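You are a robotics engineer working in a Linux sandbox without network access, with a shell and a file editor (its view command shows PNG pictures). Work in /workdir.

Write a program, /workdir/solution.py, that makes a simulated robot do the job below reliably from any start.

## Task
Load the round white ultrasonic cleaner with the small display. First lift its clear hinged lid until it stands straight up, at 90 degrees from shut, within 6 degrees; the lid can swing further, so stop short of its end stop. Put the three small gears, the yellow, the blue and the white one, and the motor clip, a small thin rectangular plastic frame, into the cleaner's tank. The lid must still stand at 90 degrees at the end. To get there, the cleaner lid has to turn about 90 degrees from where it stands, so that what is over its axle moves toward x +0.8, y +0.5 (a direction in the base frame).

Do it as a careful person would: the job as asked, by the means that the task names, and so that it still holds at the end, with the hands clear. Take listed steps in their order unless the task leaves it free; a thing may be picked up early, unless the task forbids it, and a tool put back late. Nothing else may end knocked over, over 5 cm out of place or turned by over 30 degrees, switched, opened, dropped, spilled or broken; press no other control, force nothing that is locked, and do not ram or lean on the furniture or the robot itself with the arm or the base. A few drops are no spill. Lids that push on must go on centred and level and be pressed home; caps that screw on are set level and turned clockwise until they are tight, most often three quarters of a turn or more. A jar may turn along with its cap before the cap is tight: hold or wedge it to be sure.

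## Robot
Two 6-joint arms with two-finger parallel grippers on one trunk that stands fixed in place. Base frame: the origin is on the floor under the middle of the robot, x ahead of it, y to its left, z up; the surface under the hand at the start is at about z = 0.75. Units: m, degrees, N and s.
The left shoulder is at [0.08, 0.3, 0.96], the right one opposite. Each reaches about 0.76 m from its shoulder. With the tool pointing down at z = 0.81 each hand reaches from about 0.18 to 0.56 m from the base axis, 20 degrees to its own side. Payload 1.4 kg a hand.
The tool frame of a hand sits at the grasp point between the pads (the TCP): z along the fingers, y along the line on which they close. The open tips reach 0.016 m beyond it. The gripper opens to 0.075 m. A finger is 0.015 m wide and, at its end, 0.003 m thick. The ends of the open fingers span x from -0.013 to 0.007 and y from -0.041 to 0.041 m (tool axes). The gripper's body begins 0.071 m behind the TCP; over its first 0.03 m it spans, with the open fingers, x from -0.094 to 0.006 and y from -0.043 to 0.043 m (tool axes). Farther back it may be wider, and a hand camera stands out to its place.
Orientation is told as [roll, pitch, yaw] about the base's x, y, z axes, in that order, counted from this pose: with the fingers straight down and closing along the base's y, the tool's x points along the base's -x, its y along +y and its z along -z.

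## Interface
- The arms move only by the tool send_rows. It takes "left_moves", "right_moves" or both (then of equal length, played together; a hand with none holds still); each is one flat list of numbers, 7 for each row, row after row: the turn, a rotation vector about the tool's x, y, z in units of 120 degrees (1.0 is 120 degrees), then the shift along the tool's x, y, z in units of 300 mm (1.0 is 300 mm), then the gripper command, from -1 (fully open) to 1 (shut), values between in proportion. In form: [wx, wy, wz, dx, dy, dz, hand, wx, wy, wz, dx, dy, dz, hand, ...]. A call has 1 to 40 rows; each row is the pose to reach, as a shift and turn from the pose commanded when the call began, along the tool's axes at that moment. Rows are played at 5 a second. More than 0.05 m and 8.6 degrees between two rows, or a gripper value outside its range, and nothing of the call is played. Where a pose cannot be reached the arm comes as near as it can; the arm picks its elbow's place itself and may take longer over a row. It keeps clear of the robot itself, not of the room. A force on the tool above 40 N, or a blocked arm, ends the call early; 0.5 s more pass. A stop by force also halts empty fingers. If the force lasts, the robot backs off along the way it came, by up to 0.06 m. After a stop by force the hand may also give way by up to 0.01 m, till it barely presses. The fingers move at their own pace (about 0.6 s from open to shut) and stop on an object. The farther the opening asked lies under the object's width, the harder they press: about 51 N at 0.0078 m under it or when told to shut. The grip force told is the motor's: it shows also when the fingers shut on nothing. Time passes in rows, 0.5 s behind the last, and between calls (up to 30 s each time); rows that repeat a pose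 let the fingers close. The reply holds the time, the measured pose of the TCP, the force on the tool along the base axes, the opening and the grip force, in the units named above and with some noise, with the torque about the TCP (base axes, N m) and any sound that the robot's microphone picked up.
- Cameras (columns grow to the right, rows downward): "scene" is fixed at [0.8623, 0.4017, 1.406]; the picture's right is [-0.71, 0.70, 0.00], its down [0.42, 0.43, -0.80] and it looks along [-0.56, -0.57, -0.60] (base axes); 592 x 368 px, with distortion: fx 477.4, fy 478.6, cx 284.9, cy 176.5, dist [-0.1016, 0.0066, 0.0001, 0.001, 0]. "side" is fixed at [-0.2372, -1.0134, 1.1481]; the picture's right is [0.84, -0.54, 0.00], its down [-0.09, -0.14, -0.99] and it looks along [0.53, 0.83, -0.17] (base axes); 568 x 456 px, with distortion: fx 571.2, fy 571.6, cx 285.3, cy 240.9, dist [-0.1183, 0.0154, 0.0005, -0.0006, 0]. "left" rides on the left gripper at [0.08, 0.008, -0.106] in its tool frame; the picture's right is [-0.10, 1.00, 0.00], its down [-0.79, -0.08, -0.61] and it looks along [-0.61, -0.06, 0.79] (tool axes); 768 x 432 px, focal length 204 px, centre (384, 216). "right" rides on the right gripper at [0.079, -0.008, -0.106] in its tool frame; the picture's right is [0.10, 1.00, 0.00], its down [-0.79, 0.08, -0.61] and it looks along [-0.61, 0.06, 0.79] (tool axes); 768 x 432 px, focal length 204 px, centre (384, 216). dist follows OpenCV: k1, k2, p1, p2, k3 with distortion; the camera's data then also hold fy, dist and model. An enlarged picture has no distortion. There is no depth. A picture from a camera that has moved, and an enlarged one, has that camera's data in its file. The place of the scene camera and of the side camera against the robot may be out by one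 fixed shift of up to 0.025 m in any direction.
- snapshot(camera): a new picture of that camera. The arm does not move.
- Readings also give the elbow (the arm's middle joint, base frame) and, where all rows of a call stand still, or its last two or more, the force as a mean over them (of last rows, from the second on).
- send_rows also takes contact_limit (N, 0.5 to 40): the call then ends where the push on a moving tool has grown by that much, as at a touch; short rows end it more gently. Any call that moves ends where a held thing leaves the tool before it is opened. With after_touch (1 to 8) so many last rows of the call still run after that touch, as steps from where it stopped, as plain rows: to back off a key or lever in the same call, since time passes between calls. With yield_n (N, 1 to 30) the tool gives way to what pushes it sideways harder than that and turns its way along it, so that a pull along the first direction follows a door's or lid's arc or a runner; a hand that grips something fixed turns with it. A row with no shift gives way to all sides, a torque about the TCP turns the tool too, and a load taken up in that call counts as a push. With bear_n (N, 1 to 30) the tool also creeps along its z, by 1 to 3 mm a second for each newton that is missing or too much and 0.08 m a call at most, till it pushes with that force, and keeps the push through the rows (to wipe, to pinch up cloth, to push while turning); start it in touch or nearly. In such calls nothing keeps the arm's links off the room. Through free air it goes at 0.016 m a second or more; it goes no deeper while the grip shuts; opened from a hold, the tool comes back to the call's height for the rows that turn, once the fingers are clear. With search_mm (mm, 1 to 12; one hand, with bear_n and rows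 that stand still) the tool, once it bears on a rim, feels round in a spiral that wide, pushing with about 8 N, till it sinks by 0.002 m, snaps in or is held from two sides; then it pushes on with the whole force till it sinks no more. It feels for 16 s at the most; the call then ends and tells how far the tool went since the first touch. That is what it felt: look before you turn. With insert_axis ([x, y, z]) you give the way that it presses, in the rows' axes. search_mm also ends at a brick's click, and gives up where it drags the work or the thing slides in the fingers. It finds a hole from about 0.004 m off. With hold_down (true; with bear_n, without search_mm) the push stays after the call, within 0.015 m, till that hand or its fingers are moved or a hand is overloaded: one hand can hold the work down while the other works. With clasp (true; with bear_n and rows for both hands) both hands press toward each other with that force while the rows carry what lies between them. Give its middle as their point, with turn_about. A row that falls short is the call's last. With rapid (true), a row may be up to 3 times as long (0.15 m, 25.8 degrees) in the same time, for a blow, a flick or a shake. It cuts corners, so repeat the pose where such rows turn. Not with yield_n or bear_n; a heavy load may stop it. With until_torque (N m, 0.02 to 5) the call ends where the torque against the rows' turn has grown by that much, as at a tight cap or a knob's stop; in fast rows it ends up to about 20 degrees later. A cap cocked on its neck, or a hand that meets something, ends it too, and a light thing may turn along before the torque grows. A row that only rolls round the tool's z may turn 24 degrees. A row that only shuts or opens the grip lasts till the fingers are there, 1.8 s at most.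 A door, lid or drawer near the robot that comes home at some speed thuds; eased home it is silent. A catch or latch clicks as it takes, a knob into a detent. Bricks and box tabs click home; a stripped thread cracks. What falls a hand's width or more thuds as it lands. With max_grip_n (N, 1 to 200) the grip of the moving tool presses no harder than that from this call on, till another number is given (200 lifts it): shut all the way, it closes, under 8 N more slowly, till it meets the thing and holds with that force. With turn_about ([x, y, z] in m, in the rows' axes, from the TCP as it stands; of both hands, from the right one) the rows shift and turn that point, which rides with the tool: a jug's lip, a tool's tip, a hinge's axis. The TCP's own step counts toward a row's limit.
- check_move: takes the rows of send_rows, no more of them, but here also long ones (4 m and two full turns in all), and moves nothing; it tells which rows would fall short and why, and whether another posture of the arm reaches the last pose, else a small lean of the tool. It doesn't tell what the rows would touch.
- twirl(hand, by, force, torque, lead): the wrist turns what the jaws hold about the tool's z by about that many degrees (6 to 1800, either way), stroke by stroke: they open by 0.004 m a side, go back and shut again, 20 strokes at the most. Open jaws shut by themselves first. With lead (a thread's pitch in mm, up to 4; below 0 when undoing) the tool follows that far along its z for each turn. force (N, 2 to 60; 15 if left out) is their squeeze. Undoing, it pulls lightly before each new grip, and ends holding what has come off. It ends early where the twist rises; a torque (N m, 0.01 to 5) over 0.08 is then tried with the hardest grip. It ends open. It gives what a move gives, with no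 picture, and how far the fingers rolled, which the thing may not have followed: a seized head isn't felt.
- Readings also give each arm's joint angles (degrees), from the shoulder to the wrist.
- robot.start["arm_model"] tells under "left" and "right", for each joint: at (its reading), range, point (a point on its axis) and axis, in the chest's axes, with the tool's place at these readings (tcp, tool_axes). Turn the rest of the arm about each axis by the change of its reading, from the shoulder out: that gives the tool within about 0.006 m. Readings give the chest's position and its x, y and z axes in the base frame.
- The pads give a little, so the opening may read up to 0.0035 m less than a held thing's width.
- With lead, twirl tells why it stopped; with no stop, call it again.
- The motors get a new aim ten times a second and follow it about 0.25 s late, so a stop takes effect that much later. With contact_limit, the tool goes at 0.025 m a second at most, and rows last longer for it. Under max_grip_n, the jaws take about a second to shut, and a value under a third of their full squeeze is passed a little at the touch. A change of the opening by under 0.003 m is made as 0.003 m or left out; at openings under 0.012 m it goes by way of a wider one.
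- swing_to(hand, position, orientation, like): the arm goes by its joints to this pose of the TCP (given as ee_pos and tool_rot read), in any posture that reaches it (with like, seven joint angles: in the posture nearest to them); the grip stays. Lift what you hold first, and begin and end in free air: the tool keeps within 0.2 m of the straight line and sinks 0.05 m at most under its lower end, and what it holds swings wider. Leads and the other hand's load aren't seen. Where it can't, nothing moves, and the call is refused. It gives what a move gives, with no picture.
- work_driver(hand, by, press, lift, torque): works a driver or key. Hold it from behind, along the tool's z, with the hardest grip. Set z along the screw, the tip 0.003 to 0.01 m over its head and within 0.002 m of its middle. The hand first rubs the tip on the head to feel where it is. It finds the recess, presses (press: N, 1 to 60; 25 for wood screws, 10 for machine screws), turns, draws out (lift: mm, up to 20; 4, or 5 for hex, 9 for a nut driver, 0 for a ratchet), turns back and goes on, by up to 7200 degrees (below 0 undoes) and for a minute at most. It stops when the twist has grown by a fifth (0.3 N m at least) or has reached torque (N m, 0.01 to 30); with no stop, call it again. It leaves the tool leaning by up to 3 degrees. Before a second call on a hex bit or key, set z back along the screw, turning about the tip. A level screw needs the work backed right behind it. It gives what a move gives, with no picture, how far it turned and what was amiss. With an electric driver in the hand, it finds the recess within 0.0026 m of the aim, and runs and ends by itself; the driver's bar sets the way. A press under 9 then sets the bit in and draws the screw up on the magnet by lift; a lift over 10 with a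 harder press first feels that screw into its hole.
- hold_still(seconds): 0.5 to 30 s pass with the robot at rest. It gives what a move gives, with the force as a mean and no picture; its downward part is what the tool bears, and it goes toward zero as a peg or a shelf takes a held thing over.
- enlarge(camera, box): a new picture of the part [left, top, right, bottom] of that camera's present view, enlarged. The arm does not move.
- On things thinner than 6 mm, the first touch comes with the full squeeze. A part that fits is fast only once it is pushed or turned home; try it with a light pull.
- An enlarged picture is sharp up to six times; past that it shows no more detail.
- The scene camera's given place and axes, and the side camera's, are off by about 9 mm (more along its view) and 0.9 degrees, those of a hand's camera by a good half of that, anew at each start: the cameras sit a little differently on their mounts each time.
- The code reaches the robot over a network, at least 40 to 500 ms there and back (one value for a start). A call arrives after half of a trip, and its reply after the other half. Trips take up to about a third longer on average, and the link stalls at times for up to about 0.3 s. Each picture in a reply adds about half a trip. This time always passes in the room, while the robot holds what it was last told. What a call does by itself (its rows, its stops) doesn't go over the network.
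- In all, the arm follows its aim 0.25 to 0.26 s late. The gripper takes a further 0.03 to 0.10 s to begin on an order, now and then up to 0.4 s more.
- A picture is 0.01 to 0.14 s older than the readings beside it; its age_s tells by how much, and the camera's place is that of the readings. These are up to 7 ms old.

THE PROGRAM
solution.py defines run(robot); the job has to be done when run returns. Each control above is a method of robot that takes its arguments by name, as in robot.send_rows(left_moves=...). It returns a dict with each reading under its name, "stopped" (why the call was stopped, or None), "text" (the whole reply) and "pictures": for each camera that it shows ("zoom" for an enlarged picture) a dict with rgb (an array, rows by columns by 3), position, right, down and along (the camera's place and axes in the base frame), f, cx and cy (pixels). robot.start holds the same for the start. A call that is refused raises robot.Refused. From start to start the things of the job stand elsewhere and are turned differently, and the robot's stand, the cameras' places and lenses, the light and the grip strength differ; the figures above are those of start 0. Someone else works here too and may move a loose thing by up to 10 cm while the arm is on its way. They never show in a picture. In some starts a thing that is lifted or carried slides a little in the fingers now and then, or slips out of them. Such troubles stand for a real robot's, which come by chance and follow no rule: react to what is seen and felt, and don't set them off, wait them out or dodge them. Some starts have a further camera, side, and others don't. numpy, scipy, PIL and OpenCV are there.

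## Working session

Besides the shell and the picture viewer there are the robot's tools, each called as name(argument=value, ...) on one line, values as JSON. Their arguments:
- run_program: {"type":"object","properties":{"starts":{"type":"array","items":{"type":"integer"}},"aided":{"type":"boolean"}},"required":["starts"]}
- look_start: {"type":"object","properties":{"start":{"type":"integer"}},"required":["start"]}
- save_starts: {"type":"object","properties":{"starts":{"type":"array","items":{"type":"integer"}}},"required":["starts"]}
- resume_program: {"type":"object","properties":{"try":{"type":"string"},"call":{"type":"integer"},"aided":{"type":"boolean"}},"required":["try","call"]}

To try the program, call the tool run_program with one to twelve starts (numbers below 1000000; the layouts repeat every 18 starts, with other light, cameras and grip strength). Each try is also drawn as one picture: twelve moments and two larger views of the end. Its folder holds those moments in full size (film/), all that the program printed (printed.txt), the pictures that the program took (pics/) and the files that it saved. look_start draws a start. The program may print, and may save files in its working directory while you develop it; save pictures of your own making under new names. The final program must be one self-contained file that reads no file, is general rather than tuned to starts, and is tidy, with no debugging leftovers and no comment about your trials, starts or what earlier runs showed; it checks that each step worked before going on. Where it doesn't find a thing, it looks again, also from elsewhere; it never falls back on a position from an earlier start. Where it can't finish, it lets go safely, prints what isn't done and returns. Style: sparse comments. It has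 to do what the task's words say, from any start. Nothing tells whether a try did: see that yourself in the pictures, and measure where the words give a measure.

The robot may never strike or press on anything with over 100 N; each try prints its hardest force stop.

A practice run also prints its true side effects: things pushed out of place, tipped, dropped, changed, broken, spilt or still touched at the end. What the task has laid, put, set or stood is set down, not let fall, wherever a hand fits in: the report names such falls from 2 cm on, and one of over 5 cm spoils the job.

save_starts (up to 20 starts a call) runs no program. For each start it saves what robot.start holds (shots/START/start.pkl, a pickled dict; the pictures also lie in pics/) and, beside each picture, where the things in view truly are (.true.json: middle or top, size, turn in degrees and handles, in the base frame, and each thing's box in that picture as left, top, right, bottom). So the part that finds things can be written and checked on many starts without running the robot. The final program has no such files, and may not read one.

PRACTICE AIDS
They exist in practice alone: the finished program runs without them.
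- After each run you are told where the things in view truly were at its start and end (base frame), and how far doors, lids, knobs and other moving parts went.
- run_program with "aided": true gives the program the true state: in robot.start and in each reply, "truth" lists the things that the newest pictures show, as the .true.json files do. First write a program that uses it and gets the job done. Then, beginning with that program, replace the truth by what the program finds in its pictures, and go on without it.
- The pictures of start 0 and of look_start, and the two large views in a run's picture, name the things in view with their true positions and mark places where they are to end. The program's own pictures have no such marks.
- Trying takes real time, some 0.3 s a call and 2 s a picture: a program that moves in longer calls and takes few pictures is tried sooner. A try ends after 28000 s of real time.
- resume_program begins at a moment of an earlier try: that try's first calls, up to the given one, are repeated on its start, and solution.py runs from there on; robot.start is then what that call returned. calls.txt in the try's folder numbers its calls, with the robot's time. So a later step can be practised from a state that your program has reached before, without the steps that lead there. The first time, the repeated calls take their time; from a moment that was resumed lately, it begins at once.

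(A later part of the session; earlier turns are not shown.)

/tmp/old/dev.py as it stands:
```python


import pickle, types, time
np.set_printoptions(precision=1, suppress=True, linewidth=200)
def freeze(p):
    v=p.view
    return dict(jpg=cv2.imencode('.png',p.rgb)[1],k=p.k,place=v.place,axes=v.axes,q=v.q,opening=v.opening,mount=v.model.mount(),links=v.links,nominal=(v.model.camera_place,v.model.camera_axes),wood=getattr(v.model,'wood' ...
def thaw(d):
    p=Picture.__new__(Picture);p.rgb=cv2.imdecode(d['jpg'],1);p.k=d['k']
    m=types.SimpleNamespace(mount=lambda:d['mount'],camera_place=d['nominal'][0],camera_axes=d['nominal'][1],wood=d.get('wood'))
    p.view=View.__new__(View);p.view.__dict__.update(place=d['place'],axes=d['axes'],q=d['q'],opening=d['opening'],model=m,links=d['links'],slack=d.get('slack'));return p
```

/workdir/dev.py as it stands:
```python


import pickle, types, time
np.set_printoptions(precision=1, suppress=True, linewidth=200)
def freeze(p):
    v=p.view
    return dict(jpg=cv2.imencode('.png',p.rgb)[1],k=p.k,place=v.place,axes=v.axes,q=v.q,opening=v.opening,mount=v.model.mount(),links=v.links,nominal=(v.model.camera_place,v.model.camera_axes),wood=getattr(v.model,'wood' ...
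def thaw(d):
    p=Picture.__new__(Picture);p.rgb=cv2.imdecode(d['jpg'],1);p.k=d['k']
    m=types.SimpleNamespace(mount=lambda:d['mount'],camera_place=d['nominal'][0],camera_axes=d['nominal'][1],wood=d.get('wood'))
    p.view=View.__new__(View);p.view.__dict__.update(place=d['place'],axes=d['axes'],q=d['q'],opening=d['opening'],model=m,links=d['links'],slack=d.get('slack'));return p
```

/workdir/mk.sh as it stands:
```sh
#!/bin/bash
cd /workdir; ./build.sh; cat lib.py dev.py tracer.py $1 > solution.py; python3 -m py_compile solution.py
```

run_program(starts=[208,209,210,211,212,213,214,215])

```text
start 208: the program ran to its end; ended at 427 s after 154 calls; force stops 0; side effects: none; picture: runs/033_start208/film.png
truly, at the start (base frame, m): cleaner lid middle [0.45, 0.035, 0.842], turned to -0.0 degrees (shut 0.0, open 105.0); spur gear middle [0.421, -0.163, 0.753], turned -146.0 degrees; ultrasonic cleaner middle [0.433, 0.033, 0.794], turned -82.0 degrees; spur gear middle [0.394, -0.223, 0.753], turned -170.0 degrees; spur gear middle [0.701, -0.179, 0.753], turned -88.0 degrees; motor clip middle [0.296, -0.136, 0.753], turned -165.0 degrees; running chassis front left wheel middle [0.48, -0.292, 0.79], turned to 0.0 degrees (shut 0.0, open 360.0); sponge middle [0.371, -0.279, 0.762]; car power switch middle [0.502, -0.314, 0.8], slid to 0.0 (shut 0.0, open 0.008); running chassis middle [0.527, -0.321, 0.791], turned 25.0 degrees; running chassis front right wheel middle [0.534, -0.267, 0.79], turned to 0.0 degrees (shut 0.0, open 360.0); running chassis pinion gear middle [0.53, -0.355, 0.79], turned to 0.0 degrees (shut 0.0, open 360.0); running chassis rear left wheel middle [0.52, -0.377, 0.79], turned to 0.0 degrees (shut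 0.0, open 360.0); running chassis drive gear middle [0.537, -0.342, 0.791], turned to 0.0 degrees (shut 0.0, open 360.0); pit stand middle [0.527, -0.322, 0.765], turned 25.0 degrees; running chassis rear right wheel middle [0.574, -0.352, 0.79], turned to 0.0 degrees (shut 0.0, open 360.0)
truly, at the end (base frame, m): cleaner lid middle [0.519, 0.045, 0.91], turned to 89.3 degrees (shut 0.0, open 105.0); spur gear middle [0.472, 0.032, 0.787], turned -78.0 degrees; ultrasonic cleaner middle [0.433, 0.033, 0.794], turned -82.0 degrees; spur gear middle [0.471, 0.058, 0.787], turned -91.0 degrees; spur gear middle [0.458, 0.044, 0.787], turned -17.0 degrees; motor clip middle [0.463, 0.032, 0.79], turned -175.0 degrees; sponge middle [0.371, -0.279, 0.762]; running chassis front left wheel middle [0.48, -0.292, 0.79], turned to 0.0 degrees (shut 0.0, open 360.0); car power switch middle [0.502, -0.314, 0.8], slid to 0.0 (shut 0.0, open 0.008); running chassis middle [0.527, -0.321, 0.791], turned 25.0 degrees; running chassis front right wheel middle [0.534, -0.267, 0.79], turned to 0.0 degrees (shut 0.0, open 360.0); running chassis pinion gear middle [0.53, -0.355, 0.79], turned to 0.0 degrees (shut 0.0, open 360.0); running chassis rear left wheel middle [0.52, -0.377, 0.79], turned to 0.0 degrees (shut 0.0, open 360.0); running chassis drive gear middle [0.537, -0.342, 0.791], turned to 0.0 degrees (shut 0.0, open 360.0); pit stand middle [0.527, -0.322, 0.765], turned 25.0 degrees; running chassis rear right wheel middle [0.574, -0.352, 0.79], turned to 0.0 degrees (shut 0.0, open 360.0)
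truly, parts that move: cleaner lid turns from 0 (shut) to 105 (open) degrees: -0 at the start, -0 to 89.3 on the way, 89.3 at the end; running chassis front left wheel turns from 0 (shut) to 360 (open) degrees: 0 at the start, 0 to 0 on the way, 0 at the end; car power switch slides from 0 (shut) to 8 (open) mm: 0 at the start, 0 to 0 on the way, 0 at the end; running chassis front right wheel turns from 0 (shut) to 360 (open) degrees: 0 at the start, 0 to 0 on the way, 0 at the end; running chassis pinion gear turns from 0 (shut) to 360 (open) degrees: 0 at the start, 0 to 0 on the way, 0 at the end; running chassis rear left wheel turns from 0 (shut) to 360 (open) degrees: 0 at the start, 0 to 0 on the way, 0 at the end; running chassis drive gear turns from 0 (shut) to 360 (open) degrees: 0 at the start, 0 to 0 on the way, 0 at the end; running chassis rear right wheel turns from 0 (shut) to 360 (open) degrees: 0 at the start, 0 to 0 on the way, 0 at the end

start 209: the program ran to its end; ended at 419 s after 150 calls; force stops 0; side effects: none; picture: runs/033_start209/film.png
truly, at the start (base frame, m): cleaner lid middle [0.478, 0.112, 0.842], turned to -0.0 degrees (shut 0.0, open 105.0); spur gear middle [0.571, -0.075, 0.753], turned 18.0 degrees; ultrasonic cleaner middle [0.469, 0.097, 0.794], turned -34.0 degrees; spur gear middle [0.479, -0.158, 0.753], turned -1.0 degrees; spur gear middle [0.532, -0.21, 0.753], turned -111.0 degrees; motor clip middle [0.324, -0.126, 0.753], turned -26.0 degrees; sponge middle [0.407, -0.244, 0.762]; running chassis front left wheel middle [0.515, -0.256, 0.79], turned to 0.0 degrees (shut 0.0, open 360.0); running chassis middle [0.562, -0.286, 0.791], turned 25.0 degrees; running chassis rear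 left wheel middle [0.555, -0.342, 0.79], turned to 0.0 degrees (shut 0.0, open 360.0); running chassis drive gear middle [0.573, -0.306, 0.791], turned to 0.0 degrees (shut 0.0, open 360.0); pit stand middle [0.562, -0.286, 0.765], turned 25.0 degrees; running chassis front right wheel middle [0.569, -0.231, 0.79], turned to 0.0 degrees (shut 0.0, open 360.0); ultrasonic cleaner cord middle [0.557, 0.175, 0.777]; running chassis rear right wheel middle [0.609, -0.316, 0.79], turned to 0.0 degrees (shut 0.0, open 360.0); ultrasonic cleaner plug middle [0.619, 0.194, 0.793], turned -45.0 degrees
truly, at the end (base frame, m): cleaner lid middle [0.517, 0.17, 0.91], turned to 89.7 degrees (shut 0.0, open 105.0); spur gear middle [0.513, 0.128, 0.787], turned 1.0 degrees; ultrasonic cleaner middle [0.468, 0.097, 0.794], turned -34.0 degrees; spur gear middle [0.488, 0.131, 0.787], turned 36.0 degrees; spur gear middle [0.502, 0.127, 0.791], turned 111.0 degrees; motor clip middle [0.485, 0.137, 0.789], turned -109.0 degrees; sponge middle [0.407, -0.244, 0.762]; running chassis front left wheel middle [0.515, -0.256, 0.79], turned to 0.0 degrees (shut 0.0, open 360.0); running chassis middle [0.562, -0.286, 0.791], turned 25.0 degrees; running chassis rear left wheel middle [0.555, -0.342, 0.79], turned to 0.0 degrees (shut 0.0, open 360.0); running chassis drive gear middle [0.573, -0.306, 0.791], turned to 0.0 degrees (shut 0.0, open 360.0); pit stand middle [0.562, -0.286, 0.765], turned 25.0 degrees; running chassis front right wheel middle [0.569, -0.231, 0.79], turned to 0.0 degrees (shut 0.0, open 360.0); ultrasonic cleaner cord middle [0.557, 0.175, 0.777]; running chassis rear right wheel middle [0.609, -0.316, 0.79], turned to 0.0 degrees (shut 0.0, open 360.0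); ultrasonic cleaner plug middle [0.619, 0.194, 0.793], turned -45.0 degrees
truly, parts that move: cleaner lid turns from 0 (shut) to 105 (open) degrees: -0 at the start, -0 to 89.8 on the way, 89.7 at the end; running chassis front left wheel turns from 0 (shut) to 360 (open) degrees: 0 at the start, 0 to 0 on the way, 0 at the end; running chassis rear left wheel turns from 0 (shut) to 360 (open) degrees: 0 at the start, 0 to 0 on the way, 0 at the end; running chassis drive gear turns from 0 (shut) to 360 (open) degrees: 0 at the start, 0 to 0 on the way, 0 at the end; running chassis front right wheel turns from 0 (shut) to 360 (open) degrees: 0 at the start, 0 to 0 on the way, 0 at the end; running chassis rear right wheel turns from 0 (shut) to 360 (open) degrees: 0 at the start, 0 to 0 on the way, 0 at the end; car power switch slides from 0 (shut) to 8 (open) mm: 0 at the start, 0 to 0 on the way, 0 at the end; running chassis pinion gear turns from 0 (shut) to 360 (open) degrees: 0 at the start, 0 to 0 on the way, 0 at the end

start 210: the program ran to its end; ended at 413 s after 156 calls; force stops 0; side effects: none; picture: runs/033_start210/film.png
truly, at the start (base frame, m): cleaner lid middle [0.49, 0.003, 0.842], turned to -0.0 degrees (shut 0.0, open 105.0); spur gear middle [0.629, -0.261, 0.753], turned 53.0 degrees; ultrasonic cleaner middle [0.483, -0.014, 0.794], turned -23.0 degrees; spur gear middle [0.532, -0.144, 0.753], turned 23.0 degrees; spur gear middle [0.746, -0.22, 0.753], turned 1.0 degrees; motor clip middle [0.437, -0.202, 0.753], turned 82.0 degrees; sponge middle [0.407, -0.315, 0.762]; running chassis front left wheel middle [0.515, -0.327, 0.79], turned to 0.0 degrees (shut 0.0, open 360.0); running chassis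 middle [0.562, -0.357, 0.791], turned 25.0 degrees; running chassis front right wheel middle [0.569, -0.302, 0.79], turned to 0.0 degrees (shut 0.0, open 360.0); pit stand middle [0.562, -0.357, 0.765], turned 25.0 degrees; running chassis drive gear middle [0.573, -0.377, 0.791], turned to 0.0 degrees (shut 0.0, open 360.0); running chassis rear left wheel middle [0.555, -0.412, 0.79], turned to 0.0 degrees (shut 0.0, open 360.0); running chassis rear right wheel middle [0.609, -0.387, 0.79], turned to 0.0 degrees (shut 0.0, open 360.0); cleaner start button middle [0.48, -0.084, 0.786], slid to -0.0 (shut 0.0, open 0.002); ultrasonic cleaner cord middle [0.554, 0.092, 0.777]
truly, at the end (base frame, m): cleaner lid middle [0.517, 0.069, 0.91], turned to 91.3 degrees (shut 0.0, open 105.0); spur gear middle [0.49, 0.026, 0.787], turned 33.0 degrees; ultrasonic cleaner middle [0.483, -0.014, 0.794], turned -23.0 degrees; spur gear middle [0.503, 0.012, 0.787], turned -4.0 degrees; spur gear middle [0.512, 0.025, 0.787], turned -8.0 degrees; motor clip middle [0.499, 0.025, 0.789], turned -110.0 degrees; sponge middle [0.407, -0.315, 0.762]; running chassis front left wheel middle [0.515, -0.327, 0.79], turned to 0.0 degrees (shut 0.0, open 360.0); running chassis middle [0.562, -0.357, 0.791], turned 25.0 degrees; running chassis front right wheel middle [0.569, -0.302, 0.79], turned to 0.0 degrees (shut 0.0, open 360.0); pit stand middle [0.562, -0.357, 0.765], turned 25.0 degrees; running chassis drive gear middle [0.573, -0.377, 0.791], turned to 0.0 degrees (shut 0.0, open 360.0); running chassis rear left wheel middle [0.555, -0.412, 0.79], turned to 0.0 degrees (shut 0.0, open 360.0); cleaner start button middle [0.479, -0.084, 0.786], slid to -0.0 (shut 0.0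, open 0.002); running chassis rear right wheel middle [0.609, -0.387, 0.79], turned to 0.0 degrees (shut 0.0, open 360.0); ultrasonic cleaner cord middle [0.554, 0.092, 0.777]
truly, parts that move: cleaner lid turns from 0 (shut) to 105 (open) degrees: -0 at the start, -0 to 91.3 on the way, 91.3 at the end; running chassis front left wheel turns from 0 (shut) to 360 (open) degrees: 0 at the start, 0 to 0 on the way, 0 at the end; running chassis front right wheel turns from 0 (shut) to 360 (open) degrees: 0 at the start, 0 to 0 on the way, 0 at the end; running chassis drive gear turns from 0 (shut) to 360 (open) degrees: 0 at the start, 0 to 0 on the way, 0 at the end; running chassis rear left wheel turns from 0 (shut) to 360 (open) degrees: 0 at the start, 0 to 0 on the way, 0 at the end; running chassis rear right wheel turns from 0 (shut) to 360 (open) degrees: 0 at the start, 0 to 0 on the way, 0 at the end; cleaner start button slides from 0 (shut) to 2 (open) mm: -0 at the start, -0 to -0 on the way, -0 at the end; car power switch slides from 0 (shut) to 8 (open) mm: 0 at the start, 0 to 0 on the way, 0 at the end

start 211: the program ran to its end; ended at 453 s after 156 calls; force stops 0; side effects: none; picture: runs/033_start211/film.png
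truly, at the start (base frame, m): cleaner lid middle [0.459, 0.068, 0.842], turned to -0.0 degrees (shut 0.0, open 105.0); spur gear middle [0.544, -0.107, 0.753], turned -70.0 degrees; ultrasonic cleaner middle [0.449, 0.054, 0.794], turned -36.0 degrees; spur gear middle [0.359, -0.124, 0.753], turned 22.0 degrees; spur gear middle [0.593, -0.211, 0.753], turned -114.0 degrees; motor clip middle [0.311, -0.232, 0.753], turned 152.0 degrees; running chassis front left wheel middle [0.48, -0.292, 0.79], turned to 0.0 degrees (shut 0.0, open 360.0); sponge middle [0.371, -0.279, 0.762]; car power switch middle [0.502, -0.314, 0.8], slid to 0.0 (shut 0.0, open 0.008); running chassis middle [0.527, -0.321, 0.791], turned 25.0 degrees; running chassis front right wheel middle [0.534, -0.267, 0.79], turned to 0.0 degrees (shut 0.0, open 360.0); running chassis pinion gear middle [0.53, -0.355, 0.79], turned to 0.0 degrees (shut 0.0, open 360.0); running chassis rear left wheel middle [0.52, -0.377, 0.79], turned to 0.0 degrees (shut 0.0, open 360.0); running chassis drive gear middle [0.537, -0.342, 0.791], turned to 0.0 degrees (shut 0.0, open 360.0); pit stand middle [0.527, -0.322, 0.765], turned 25.0 degrees; running chassis rear right wheel middle [0.574, -0.352, 0.79], turned to 0.0 degrees (shut 0.0, open 360.0)
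truly, at the end (base frame, m): cleaner lid middle [0.501, 0.126, 0.91], turned to 90.4 degrees (shut 0.0, open 105.0); spur gear middle [0.473, 0.078, 0.787], turned -117.0 degrees; ultrasonic cleaner middle [0.449, 0.054, 0.794], turned -36.0 degrees; spur gear middle [0.453, 0.089, 0.787], turned 118.0 degrees; spur gear middle [0.491, 0.076, 0.787], turned 11.0 degrees; motor clip middle [0.473, 0.095, 0.79], turned 44.0 degrees; sponge middle [0.371, -0.279, 0.762]; running chassis front left wheel middle [0.48, -0.292, 0.79], turned to 0.0 degrees (shut 0.0, open 360.0); car power switch middle [0.502, -0.314, 0.8], slid to 0.0 (shut 0.0, open 0.008); running chassis middle [0.527, -0.321, 0.791], turned 25.0 degrees; running chassis front right wheel middle [0.534, -0.267, 0.79], turned to 0.0 degrees (shut 0.0, open 360.0); running chassis rear left wheel middle [0.52, -0.377, 0.79], turned to 0.0 degrees (shut 0.0, open 360.0); running chassis drive gear middle [0.537, -0.342, 0.791], turned to 0.0 degrees (shut 0.0, open 360.0); pit stand middle [0.527, -0.322, 0.765], turned 25.0 degrees; running chassis rear right wheel middle [0.574, -0.352, 0.79], turned to 0.0 degrees (shut 0.0, open 360.0); ultrasonic cleaner cord middle [0.533, 0.132, 0.774]
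truly, parts that move: cleaner lid turns from 0 (shut) to 105 (open) degrees: -0 at the start, -0 to 90.5 on the way, 90.4 at the end; running chassis front left wheel turns from 0 (shut) to 360 (open) degrees: 0 at the start, 0 to 0 on the way, 0 at the end; car power switch slides from 0 (shut) to 8 (open) mm: 0 at the start, 0 to 0 on the way, 0 at the end; running chassis front right wheel turns from 0 (shut) to 360 (open) degrees: 0 at the start, 0 to 0 on the way, 0 at the end; running chassis pinion gear turns from 0 (shut) to 360 (open) degrees: 0 at the start, 0 to 0 on the way, 0 at the end; running chassis rear left wheel turns from 0 (shut) to 360 (open) degrees: 0 at the start, 0 to 0 on the way, 0 at the end; running chassis drive gear turns from 0 (shut) to 360 (open) degrees: 0 at the start, 0 to 0 on the way, 0 at the end; running chassis rear right wheel turns from 0 (shut) to 360 (open) degrees: 0 at the start, 0 to 0 on the way, 0 at the end

start 212: the program ran to its end; ended at 418 s after 150 calls; force stops 0; side effects: none; picture: runs/033_start212/film.png
truly, at the start (base frame, m): cleaner lid middle [0.512, -0.133, 0.842], turned to -0.0 degrees (shut 0.0, open 105.0); spur gear middle [0.462, -0.04, 0.753], turned 124.0 degrees; ultrasonic cleaner middle [0.53, -0.133, 0.794], turned 87.0 degrees; spur gear middle [0.594, 0.1, 0.753], turned -141.0 degrees; spur gear middle [0.523, 0.002, 0.753], turned -49.0 degrees; motor clip middle [0.662, -0.028, 0.753], turned 10.0 degrees; size one-point-seven hex bit middle [0.42, 0.345, 0.767], turned -157.0 degrees; size two hex bit middle [0.43, 0.349, 0.767], turned -157.0 degrees; size two-point-four hex bit middle [0.439, 0.353, 0.767], turned -157.0 degrees; size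 six star bit middle [0.408, 0.373, 0.767], turned -157.0 degrees; size two-point-eight hex bit middle [0.449, 0.357, 0.767], turned -157.0 degrees; size eight star bit middle [0.418, 0.377, 0.767], turned -157.0 degrees; size ten star bit middle [0.427, 0.381, 0.767], turned -157.0 degrees; size fifteen star bit middle [0.437, 0.385, 0.767], turned -157.0 degrees; size two flat bit middle [0.396, 0.401, 0.767], turned -157.0 degrees; size two-point-four flat bit middle [0.406, 0.405, 0.767], turned -157.0 degrees
truly, at the end (base frame, m): cleaner lid middle [0.44, -0.129, 0.91], turned to 91.6 degrees (shut 0.0, open 105.0); spur gear middle [0.512, -0.14, 0.787], turned 114.0 degrees; ultrasonic cleaner middle [0.53, -0.133, 0.794], turned 87.0 degrees; spur gear middle [0.511, -0.119, 0.787], turned -97.0 degrees; spur gear middle [0.496, -0.128, 0.787], turned 9.0 degrees; motor clip middle [0.513, -0.113, 0.789], turned 85.0 degrees; size one-point-seven hex bit middle [0.42, 0.345, 0.767], turned -157.0 degrees; size two hex bit middle [0.43, 0.349, 0.767], turned -157.0 degrees; size two-point-four hex bit middle [0.439, 0.353, 0.767], turned -157.0 degrees; size six star bit middle [0.408, 0.373, 0.767], turned -157.0 degrees; size two-point-eight hex bit middle [0.449, 0.357, 0.767], turned -157.0 degrees; size eight star bit middle [0.418, 0.377, 0.767], turned -157.0 degrees; size ten star bit middle [0.427, 0.381, 0.767], turned -157.0 degrees; size fifteen star bit middle [0.437, 0.385, 0.767], turned -157.0 degrees; size two flat bit middle [0.396, 0.401, 0.767], turned -157.0 degrees; size two-point-four flat bit middle [0.406, 0.405, 0.767], turned -157.0 degrees
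truly, parts that move: cleaner lid turns from 0 (shut) to 105 (open) degrees: -0 at the start, -0 to 91.6 on the way, 91.6 at the end; cleaner start button slides from 0 (shut) to 2 (open) mm: -0 at the start, -0 to -0 on the way, -0 at the end; running chassis front right wheel turns from 0 (shut) to 360 (open) degrees: 0 at the start, 0 to 0 on the way, 0 at the end; running chassis right steering knuckle turns from -20 (shut) to 20 (open) degrees: 0 at the start, 0 to 0 on the way, 0 at the end; running chassis front left wheel turns from 0 (shut) to 360 (open) degrees: 0 at the start, 0 to 0 on the way, 0 at the end; running chassis left steering knuckle turns from -20 (shut) to 20 (open) degrees: -0 at the start, -0 to -0 on the way, -0 at the end; scale tare button slides from 0 (shut) to 2 (open) mm: -0 at the start, -0 to -0 on the way, -0 at the end

start 213: the program ran to its end; ended at 458 s after 155 calls; force stops 2, the hardest at 40 N; side effects: none; picture: runs/033_start213/film.png
truly, at the start (base frame, m): cleaner lid middle [0.417, 0.045, 0.842], turned to -0.0 degrees (shut 0.0, open 105.0); spur gear middle [0.404, -0.214, 0.753], turned -168.0 degrees; ultrasonic cleaner middle [0.406, 0.032, 0.794], turned -41.0 degrees; spur gear middle [0.388, -0.275, 0.753], turned 22.0 degrees; spur gear middle [0.535, -0.154, 0.753], turned -167.0 degrees; motor clip middle [0.244, -0.19, 0.753], turned -93.0 degrees; car power switch middle [0.432, -0.314, 0.8], slid to 0.0 (shut 0.0, open 0.008); running chassis front left wheel middle [0.409, -0.292, 0.79], turned to 0.0 degrees (shut 0.0, open 360.0); running chassis middle [0.456, -0.321, 0.791], turned 25.0 degrees; running chassis front right wheel middle [0.463, -0.267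, 0.79], turned to 0.0 degrees (shut 0.0, open 360.0); running chassis drive gear middle [0.466, -0.342, 0.791], turned to 0.0 degrees (shut 0.0, open 360.0); running chassis rear left wheel middle [0.449, -0.377, 0.79], turned to 0.0 degrees (shut 0.0, open 360.0); pit stand middle [0.456, -0.322, 0.765], turned 25.0 degrees; running chassis rear right wheel middle [0.503, -0.352, 0.79], turned to 0.0 degrees (shut 0.0, open 360.0); sponge middle [0.301, -0.279, 0.762]; ultrasonic cleaner plug middle [0.513, 0.159, 0.793], turned -45.0 degrees
truly, at the end (base frame, m): cleaner lid middle [0.464, 0.099, 0.91], turned to 91.3 degrees (shut 0.0, open 105.0); spur gear middle [0.419, 0.07, 0.787], turned 158.0 degrees; ultrasonic cleaner middle [0.406, 0.032, 0.794], turned -41.0 degrees; spur gear middle [0.434, 0.048, 0.787], turned 10.0 degrees; spur gear middle [0.438, 0.071, 0.787], turned -64.0 degrees; motor clip middle [0.429, 0.058, 0.791], turned -124.0 degrees; car power switch middle [0.432, -0.314, 0.8], slid to 0.0 (shut 0.0, open 0.008); running chassis front left wheel middle [0.409, -0.292, 0.79], turned to 0.0 degrees (shut 0.0, open 360.0); running chassis middle [0.456, -0.321, 0.791], turned 25.0 degrees; running chassis front right wheel middle [0.463, -0.267, 0.79], turned to 0.0 degrees (shut 0.0, open 360.0); running chassis drive gear middle [0.466, -0.342, 0.791], turned to 0.0 degrees (shut 0.0, open 360.0); running chassis pinion gear middle [0.459, -0.355, 0.79], turned to 0.0 degrees (shut 0.0, open 360.0); running chassis rear left wheel middle [0.449, -0.377, 0.79], turned to 0.0 degrees (shut 0.0, open 360.0); pit stand middle [0.456, -0.322, 0.765], turned 25.0 degrees; running chassis rear right wheel middle [0.503, -0.352, 0.79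], turned to 0.0 degrees (shut 0.0, open 360.0); sponge middle [0.301, -0.279, 0.762]
truly, parts that move: cleaner lid turns from 0 (shut) to 105 (open) degrees: -0 at the start, -0 to 91.3 on the way, 91.3 at the end; car power switch slides from 0 (shut) to 8 (open) mm: 0 at the start, 0 to 0 on the way, 0 at the end; running chassis front left wheel turns from 0 (shut) to 360 (open) degrees: 0 at the start, 0 to 0 on the way, 0 at the end; running chassis front right wheel turns from 0 (shut) to 360 (open) degrees: 0 at the start, 0 to 0 on the way, 0 at the end; running chassis drive gear turns from 0 (shut) to 360 (open) degrees: 0 at the start, 0 to 0 on the way, 0 at the end; running chassis rear left wheel turns from 0 (shut) to 360 (open) degrees: 0 at the start, 0 to 0 on the way, 0 at the end; running chassis rear right wheel turns from 0 (shut) to 360 (open) degrees: 0 at the start, 0 to 0 on the way, 0 at the end; running chassis pinion gear turns from 0 (shut) to 360 (open) degrees: 0 at the start, 0 to 0 on the way, 0 at the end

start 214: the program ran to its end; ended at 413 s after 160 calls; force stops 0; side effects: none; picture: runs/033_start214/film.png
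truly, at the start (base frame, m): cleaner lid middle [0.476, 0.029, 0.842], turned to -0.0 degrees (shut 0.0, open 105.0); spur gear middle [0.544, -0.214, 0.753], turned -16.0 degrees; ultrasonic cleaner middle [0.468, 0.013, 0.794], turned -27.0 degrees; spur gear middle [0.529, -0.102, 0.753], turned -51.0 degrees; spur gear middle [0.711, -0.193, 0.753], turned -71.0 degrees; motor clip middle [0.349, -0.237, 0.753], turned 14.0 degrees; sponge middle [0.407, -0.315, 0.762]; running chassis front left wheel middle [0.515, -0.327, 0.79], turned to 0.0 degrees (shut 0.0, open 360.0); car power switch middle [0.538, -0.35, 0.8], slid to 0.0 (shut 0.0, open 0.008); running chassis middle [0.562, -0.357, 0.791], turned 25.0 degrees; running chassis front right wheel middle [0.569, -0.302, 0.79], turned to 0.0 degrees (shut 0.0, open 360.0); running chassis drive gear middle [0.573, -0.377, 0.791], turned to 0.0 degrees (shut 0.0, open 360.0); pit stand middle [0.562, -0.357, 0.765], turned 25.0 degrees; running chassis rear left wheel middle [0.555, -0.412, 0.79], turned to 0.0 degrees (shut 0.0, open 360.0); running chassis rear right wheel middle [0.609, -0.387, 0.79], turned to 0.0 degrees (shut 0.0, open 360.0); cleaner start button middle [0.459, -0.057, 0.786], slid to -0.0 (shut 0.0, open 0.002)
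truly, at the end (base frame, m): cleaner lid middle [0.509, 0.091, 0.91], turned to 90.2 degrees (shut 0.0, open 105.0); spur gear middle [0.484, 0.049, 0.787], turned -43.0 degrees; ultrasonic cleaner middle [0.468, 0.013, 0.794], turned -27.0 degrees; spur gear middle [0.47, 0.056, 0.789], turned -108.0 degrees; spur gear middle [0.492, 0.033, 0.787], turned -76.0 degrees; motor clip middle [0.498, 0.04, 0.789], turned 73.0 degrees; sponge middle [0.407, -0.315, 0.762]; running chassis front left wheel middle [0.515, -0.327, 0.79], turned to 0.0 degrees (shut 0.0, open 360.0); car power switch middle [0.538, -0.35, 0.8], slid to 0.0 (shut 0.0, open 0.008); running chassis middle [0.562, -0.357, 0.791], turned 25.0 degrees; running chassis front right wheel middle [0.569, -0.302, 0.79], turned to 0.0 degrees (shut 0.0, open 360.0); running chassis drive gear middle [0.573, -0.377, 0.791], turned to 0.0 degrees (shut 0.0, open 360.0); pit stand middle [0.562, -0.357, 0.765], turned 25.0 degrees; running chassis rear left wheel middle [0.555, -0.412, 0.79], turned to 0.0 degrees (shut 0.0, open 360.0); running chassis rear right wheel middle [0.609, -0.387, 0.79], turned to 0.0 degrees (shut 0.0, open 360.0); cleaner start button middle [0.459, -0.057, 0.786], slid to -0.0 (shut 0.0, open 0.002)
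truly, parts that move: cleaner lid turns from 0 (shut) to 105 (open) degrees: -0 at the start, -0 to 90.2 on the way, 90.2 at the end; running chassis front left wheel turns from 0 (shut) to 360 (open) degrees: 0 at the start, 0 to 0 on the way, 0 at the end; car power switch slides from 0 (shut) to 8 (open) mm: 0 at the start, 0 to 0 on the way, 0 at the end; running chassis front right wheel turns from 0 (shut) to 360 (open) degrees: 0 at the start, 0 to 0 on the way, 0 at the end; running chassis drive gear turns from 0 (shut) to 360 (open) degrees: 0 at the start, 0 to 0 on the way, 0 at the end; running chassis rear left wheel turns from 0 (shut) to 360 (open) degrees: 0 at the start, 0 to 0 on the way, 0 at the end; running chassis rear right wheel turns from 0 (shut) to 360 (open) degrees: 0 at the start, 0 to 0 on the way, 0 at the end; cleaner start button slides from 0 (shut) to 2 (open) mm: -0 at the start, -0 to -0 on the way, -0 at the end

start 215: the program ran to its end; ended at 355 s after 134 calls; force stops 0; side effects: none; picture: runs/033_start215/film.png
truly, at the start (base frame, m): cleaner lid middle [0.456, -0.019, 0.842], turned to -0.0 degrees (shut 0.0, open 105.0); spur gear middle [0.652, -0.246, 0.753], turned -48.0 degrees; ultrasonic cleaner middle [0.444, -0.032, 0.794], turned -42.0 degrees; spur gear middle [0.57, -0.099, 0.753], turned -86.0 degrees; spur gear middle [0.525, -0.179, 0.753], turned -80.0 degrees; motor clip middle [0.392, -0.207, 0.753], turned 45.0 degrees; sponge middle [0.407, -0.315, 0.762]; running chassis front left wheel middle [0.515, -0.327, 0.79], turned to 0.0 degrees (shut 0.0, open 360.0); running chassis middle [0.562, -0.357, 0.791], turned 25.0 degrees; running chassis front right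 wheel middle [0.569, -0.302, 0.79], turned to 0.0 degrees (shut 0.0, open 360.0); running chassis drive gear middle [0.573, -0.377, 0.791], turned to 0.0 degrees (shut 0.0, open 360.0); pit stand middle [0.562, -0.357, 0.765], turned 25.0 degrees; running chassis rear left wheel middle [0.555, -0.412, 0.79], turned to 0.0 degrees (shut 0.0, open 360.0); cleaner start button middle [0.417, -0.097, 0.786], slid to -0.0 (shut 0.0, open 0.002); running chassis rear right wheel middle [0.609, -0.387, 0.79], turned to 0.0 degrees (shut 0.0, open 360.0); ultrasonic cleaner cord middle [0.548, 0.071, 0.778]
truly, at the end (base frame, m): cleaner lid middle [0.504, 0.033, 0.91], turned to 90.0 degrees (shut 0.0, open 105.0); spur gear middle [0.472, -0.005, 0.787], turned 74.0 degrees; ultrasonic cleaner middle [0.444, -0.032, 0.794], turned -42.0 degrees; spur gear middle [0.456, 0.009, 0.787], turned -139.0 degrees; spur gear middle [0.489, -0.015, 0.787], turned 31.0 degrees; motor clip middle [0.47, 0.005, 0.789], turned -140.0 degrees; sponge middle [0.407, -0.315, 0.762]; running chassis front left wheel middle [0.515, -0.327, 0.79], turned to 0.0 degrees (shut 0.0, open 360.0); running chassis middle [0.562, -0.357, 0.791], turned 25.0 degrees; running chassis front right wheel middle [0.569, -0.302, 0.79], turned to 0.0 degrees (shut 0.0, open 360.0); running chassis drive gear middle [0.573, -0.377, 0.791], turned to 0.0 degrees (shut 0.0, open 360.0); pit stand middle [0.562, -0.357, 0.765], turned 25.0 degrees; running chassis rear left wheel middle [0.555, -0.412, 0.79], turned to 0.0 degrees (shut 0.0, open 360.0); cleaner start button middle [0.417, -0.097, 0.786], slid to -0.0 (shut 0.0, open 0.002); running chassis rear right wheel middle [0.609, -0.387, 0.79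], turned to 0.0 degrees (shut 0.0, open 360.0); ultrasonic cleaner cord middle [0.548, 0.071, 0.778]
truly, parts that move: cleaner lid turns from 0 (shut) to 105 (open) degrees: -0 at the start, -0 to 90 on the way, 90 at the end; running chassis front left wheel turns from 0 (shut) to 360 (open) degrees: 0 at the start, 0 to 0 on the way, 0 at the end; running chassis front right wheel turns from 0 (shut) to 360 (open) degrees: 0 at the start, 0 to 0 on the way, 0 at the end; running chassis drive gear turns from 0 (shut) to 360 (open) degrees: 0 at the start, 0 to 0 on the way, 0 at the end; running chassis rear left wheel turns from 0 (shut) to 360 (open) degrees: 0 at the start, 0 to 0 on the way, 0 at the end; cleaner start button slides from 0 (shut) to 2 (open) mm: -0 at the start, -0 to -0 on the way, -0 at the end; running chassis rear right wheel turns from 0 (shut) to 360 (open) degrees: 0 at the start, 0 to 0 on the way, 0 at the end; car power switch slides from 0 (shut) to 8 (open) mm: 0 at the start, 0 to 0 on the way, 0 at the end
```

```bash
cd /workdir && for d in runs/033_start*; do echo "$d: $(cat $d/printed.txt | head -3)"; done; grep -n -i "stop\|force" runs/033_start213/calls.txt | cut -c1-300 | head -20; echo; sed -n 1,200p runs/033_start213/calls.txt | cut -c1-150 | sed -n 40,160p; ls runs/033_start213 runs/033_start213/film
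```

```text
runs/033_start208: 
runs/033_start209: 
runs/033_start210: 
runs/033_start211: 
runs/033_start212: 
runs/033_start213: 
runs/033_start214: 
runs/033_start215: 

40 115.1 s enlarge
41 123.3 s send_rows
42 125.5 s send_rows
43 126.0 s enlarge
44 128.6 s enlarge
45 131.7 s send_rows
46 133.0 s send_rows
47 136.6 s send_rows
48 138.0 s send_rows
49 140.3 s send_rows
50 142.9 s send_rows
51 150.9 s send_rows
52 151.4 s enlarge
53 157.3 s send_rows
54 159.2 s send_rows
55 160.8 s send_rows
56 162.7 s send_rows
57 165.3 s send_rows
58 169.0 s send_rows
59 169.4 s enlarge
60 172.0 s enlarge
61 176.2 s send_rows
62 176.7 s enlarge
63 179.4 s enlarge
64 187.1 s send_rows
65 187.6 s enlarge
66 190.3 s enlarge
67 194.8 s send_rows
68 197.4 s send_rows
69 198.6 s swing_to
70 202.4 s send_rows
71 202.9 s enlarge
72 206.2 s enlarge
73 213.7 s send_rows
74 215.5 s send_rows
75 216.0 s enlarge
76 218.6 s enlarge
77 222.6 s send_rows
78 225.3 s send_rows
79 226.5 s swing_to
80 232.3 s send_rows
81 232.8 s enlarge
82 239.9 s send_rows
83 240.4 s enlarge
84 243.0 s enlarge
85 249.4 s send_rows
86 251.1 s send_rows
87 251.6 s enlarge
88 254.5 s enlarge
89 258.6 s send_rows
90 260.6 s send_rows
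91 262.8 s send_rows
92 264.1 s send_rows
93 267.7 s send_rows
94 269.1 s send_rows
95 271.5 s send_rows
96 274.0 s send_rows
97 282.4 s send_rows
98 282.9 s enlarge
99 288.1 s send_rows
100 290.1 s send_rows
101 291.5 s send_rows
102 293.4 s send_rows
103 296.0 s send_rows
104 299.8 s send_rows
105 300.3 s enlarge
106 303.6 s enlarge
107 307.9 s send_rows
108 308.4 s enlarge
109 311.6 s enlarge
110 321.0 s send_rows
111 323.1 s send_rows
112 323.6 s enlarge
113 326.8 s enlarge
114 329.9 s send_rows
115 331.3 s send_rows
116 334.9 s send_rows
117 336.3 s send_rows
118 338.7 s send_rows
119 341.3 s send_rows
120 351.8 s send_rows
121 352.3 s enlarge
122 358.8 s send_rows
123 360.8 s send_rows
124 362.1 s send_rows
125 364.1 s send_rows
126 366.7 s send_rows
127 370.1 s send_rows
128 370.6 s enlarge
129 373.9 s enlarge
130 378.8 s send_rows
131 379.3 s enlarge
132 383.0 s enlarge
133 394.8 s send_rows
134 397.0 s send_rows
135 397.4 s enlarge
136 400.8 s enlarge
137 404.7 s send_rows
138 406.0 s send_rows
139 409.6 s send_rows
140 411.0 s send_rows
141 413.3 s send_rows
142 415.9 s send_rows
143 424.0 s send_rows
144 424.4 s enlarge
145 430.6 s send_rows
146 432.6 s send_rows
147 434.0 s send_rows
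148 436.0 s send_rows
149 438.6 s send_rows
150 441.7 s send_rows
151 442.2 s enlarge
152 445.1 s enlarge
153 450.2 s send_rows
154 450.8 s enlarge
155 457.7 s send_rows
runs/033_start213:
calls.txt
film
film.png
pics
printed.txt
solution.py

runs/033_start213/film:
00_0s.png
01_22s.png
02_72s.png
03_93s.png
04_112s.png
05_151s.png
06_179s.png
07_225s.png
08_269s.png
09_321s.png
10_401s.png
11_458s.png
```

View /workdir/runs/033_start213/film.png

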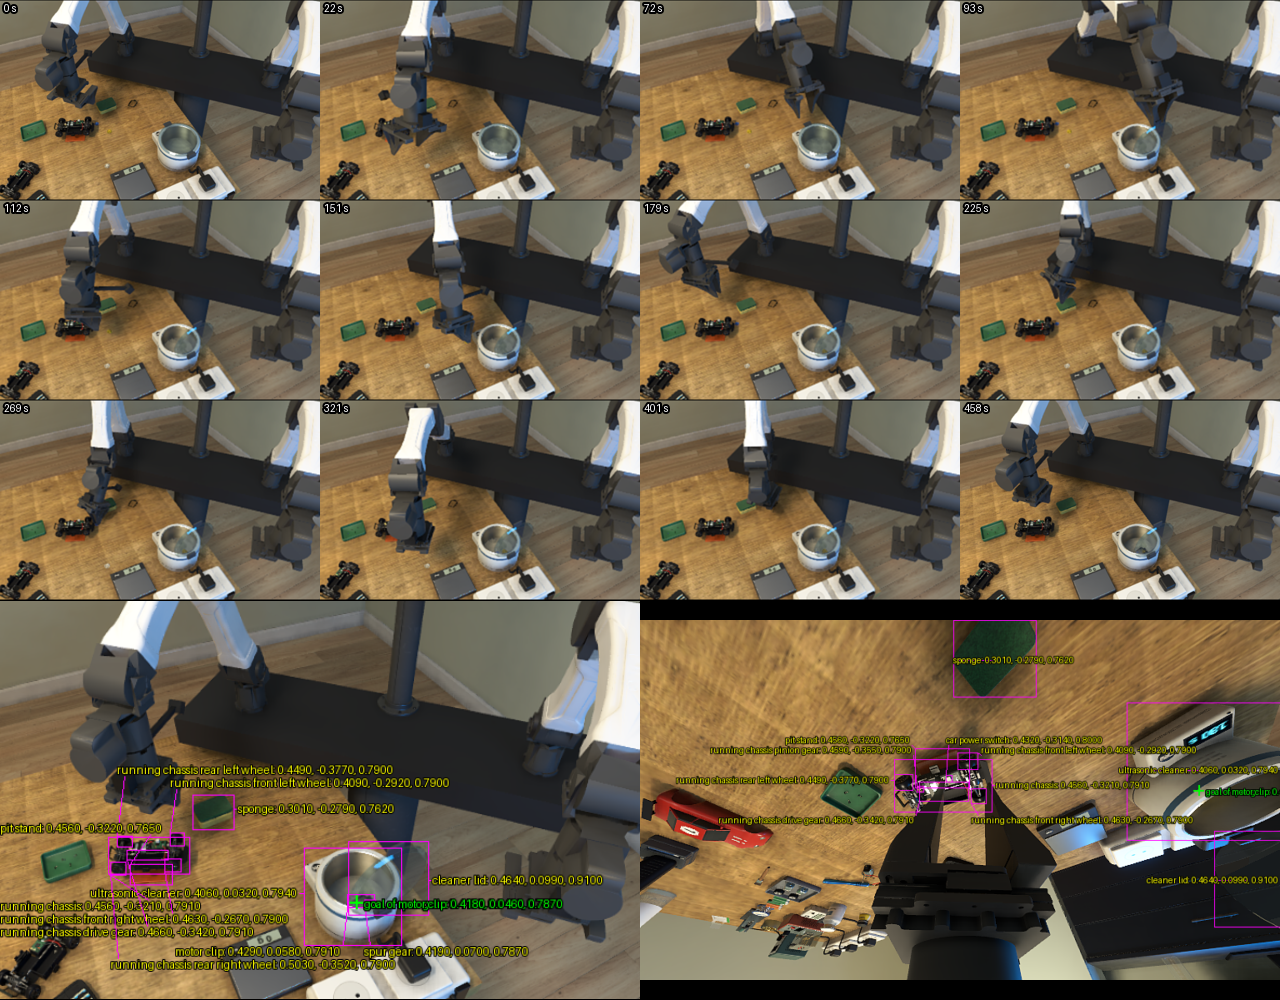

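```bash
cd /workdir && ls runs/033_start213/pics | tr '\n' ' '; cat pz.py; python3 - <<'E'
from PIL import Image
import glob
fs=sorted(glob.glob('runs/033_start213/pics/*zoom.png'))
print(len(fs))
E
```

```text
000_left.json 000_left.png 000_right.json 000_right.png 000_scene.json 000_scene.png 000_side.json 000_side.png 001_zoom.json 001_zoom.png 003_zoom.json 003_zoom.png 006_zoom.json 006_zoom.png 008_zoom.json 008_zoom.png 011_zoom.json 011_zoom.png 013_zoom.json 013_zoom.png 016_zoom.json 016_zoom.png 018_zoom.json 018_zoom.png 021_zoom.json 021_zoom.png 024_zoom.json 024_zoom.png 025_zoom.json 025_zoom.png 028_zoom.json 028_zoom.png 029_zoom.json 029_zoom.png 032_zoom.json 032_zoom.png 049_zoom.json 049_zoom.png 052_zoom.json 052_zoom.png 053_zoom.json 053_zoom.png 057_zoom.json 057_zoom.png 058_zoom.json 058_zoom.png 069_zoom.json 069_zoom.png 078_zoom.json 078_zoom.png 079_zoom.json 079_zoom.png 081_zoom.json 081_zoom.png 082_zoom.json 082_zoom.png 085_zoom.json 085_zoom.png 086_zoom.json 086_zoom.png 093_zoom.json 093_zoom.png 094_zoom.json 094_zoom.png 098_zoom.json 098_zoom.png 099_zoom.json 099_zoom.png 105_zoom.json 105_zoom.png 108_zoom.json 108_zoom.png 109_zoom.json 109_zoom.png 112_zoom.json 112_zoom.png 113_zoom.json 113_zoom.png 125_zoom.json 125_zoom.png 133_zoom.json 133_zoom.png 134_zoom.json 134_zoom.png 137_zoom.json 137_zoom.png 138_zoom.json 138_zoom.png 142_zoom.json 142_zoom.png 143_zoom.json 143_zoom.png 152_zoom.json 152_zoom.png 160_zoom.json 160_zoom.png 161_zoom.json 161_zoom.png 164_zoom.json 164_zoom.png 165_zoom.json 165_zoom.png 168_zoom.json 168_zoom.png 169_zoom.json 169_zoom.png 179_zoom.json 179_zoom.png 186_zoom.json 186_zoom.png 187_zoom.json 187_zoom.png 190_zoom.json 190_zoom.png """pz.py RUN cols scale from to: sheet of the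 run's own pictures"""
import sys,glob,cv2,json
from ld import sheet
d=glob.glob('runs/%s*'%sys.argv[1])[0];a,b=map(int,sys.argv[4:6]);ims=[]
for f in sorted(glob.glob(d+'/pics/*_zoom.png')):
    k=int(f.split('/')[-1][:3])
    if a<=k<=b:
        im=cv2.imread(f)[...,::-1].copy();cv2.putText(im,str(k),(5,30),0,1,(255,0,0),2);ims.append(im);print(k,json.load(open(f[:-3]+'json'))['position'])
sheet('a',ims,int(sys.argv[2]),float(sys.argv[3]))
53
```

View /workdir/runs/033_start213/film/07_225s.png

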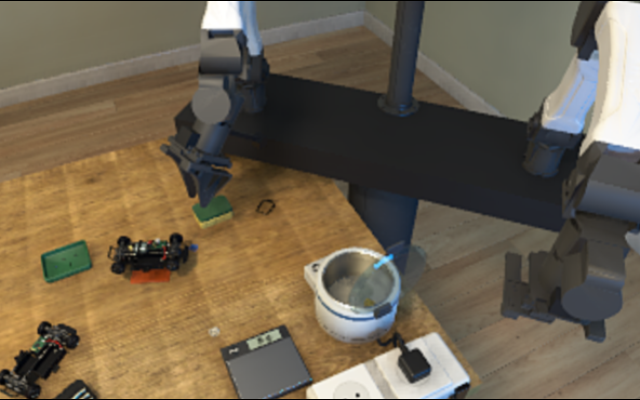

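```bash
cd /workdir && python3 pz.py 033_start213 4 0.5 81 113
```

```text
81 [0.3767, -0.2507, 1.002]
82 [0.3766, -0.2507, 1.002]
85 [0.2368, -0.211, 0.8899]
86 [0.2367, -0.211, 0.8898]
93 [0.299, -0.2431, 0.9644]
94 [0.2991, -0.2431, 0.9644]
98 [0.2376, -0.2116, 0.8791]
99 [0.2375, -0.2117, 0.879]
105 [0.4212, -0.2411, 1.0023]
108 [0.3356, -0.2076, 0.9651]
109 [0.3357, -0.2075, 0.9652]
112 [0.2393, -0.2451, 0.8806]
113 [0.2392, -0.2452, 0.8805]
```

View /workdir/v/a.png

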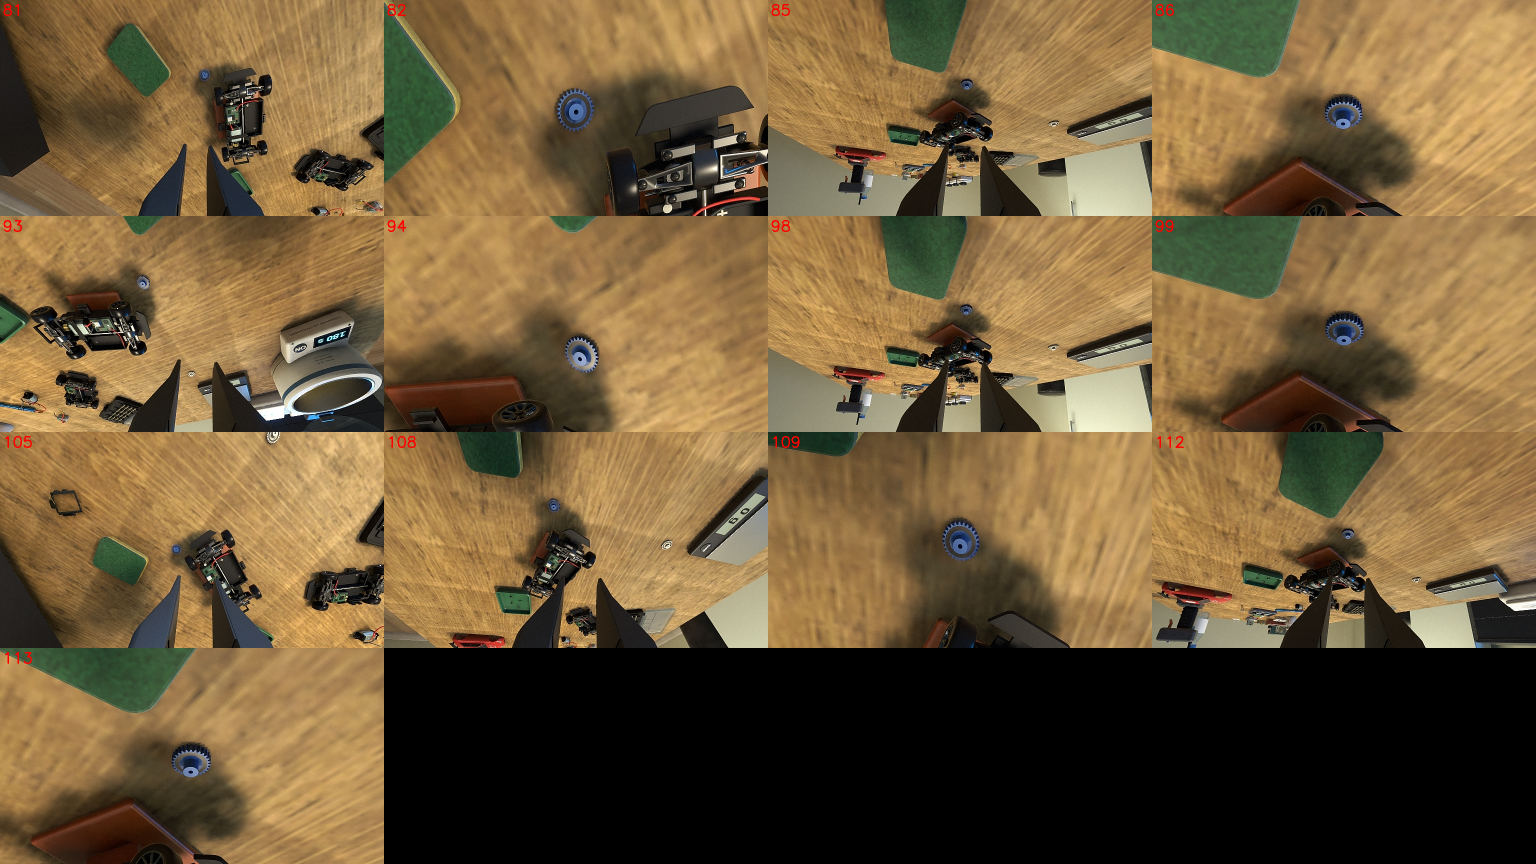

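```bash
cd /workdir && cp solution.py final_033.py && rm -rf src_033 && cp -r src src_033 && ./mk.sh && wc -l solution.py && cat tr.sh
```

```text
1985 solution.py
#!/bin/bash
# tr.sh RUN from to : compact trace
grep -v "drift\|via \|shift " runs/$1*/trace.txt | cut -c1-150 | awk '/locate.*z8[34][0-9]$/{split($0,a," "); s=$4+0; if(s>bs){bs=s;bl=$0}; n++; next} {if(n){print "  RIM best of " n ": " bl; n=0; bs=0}; print}' | sed -n "$2,$3p"
```

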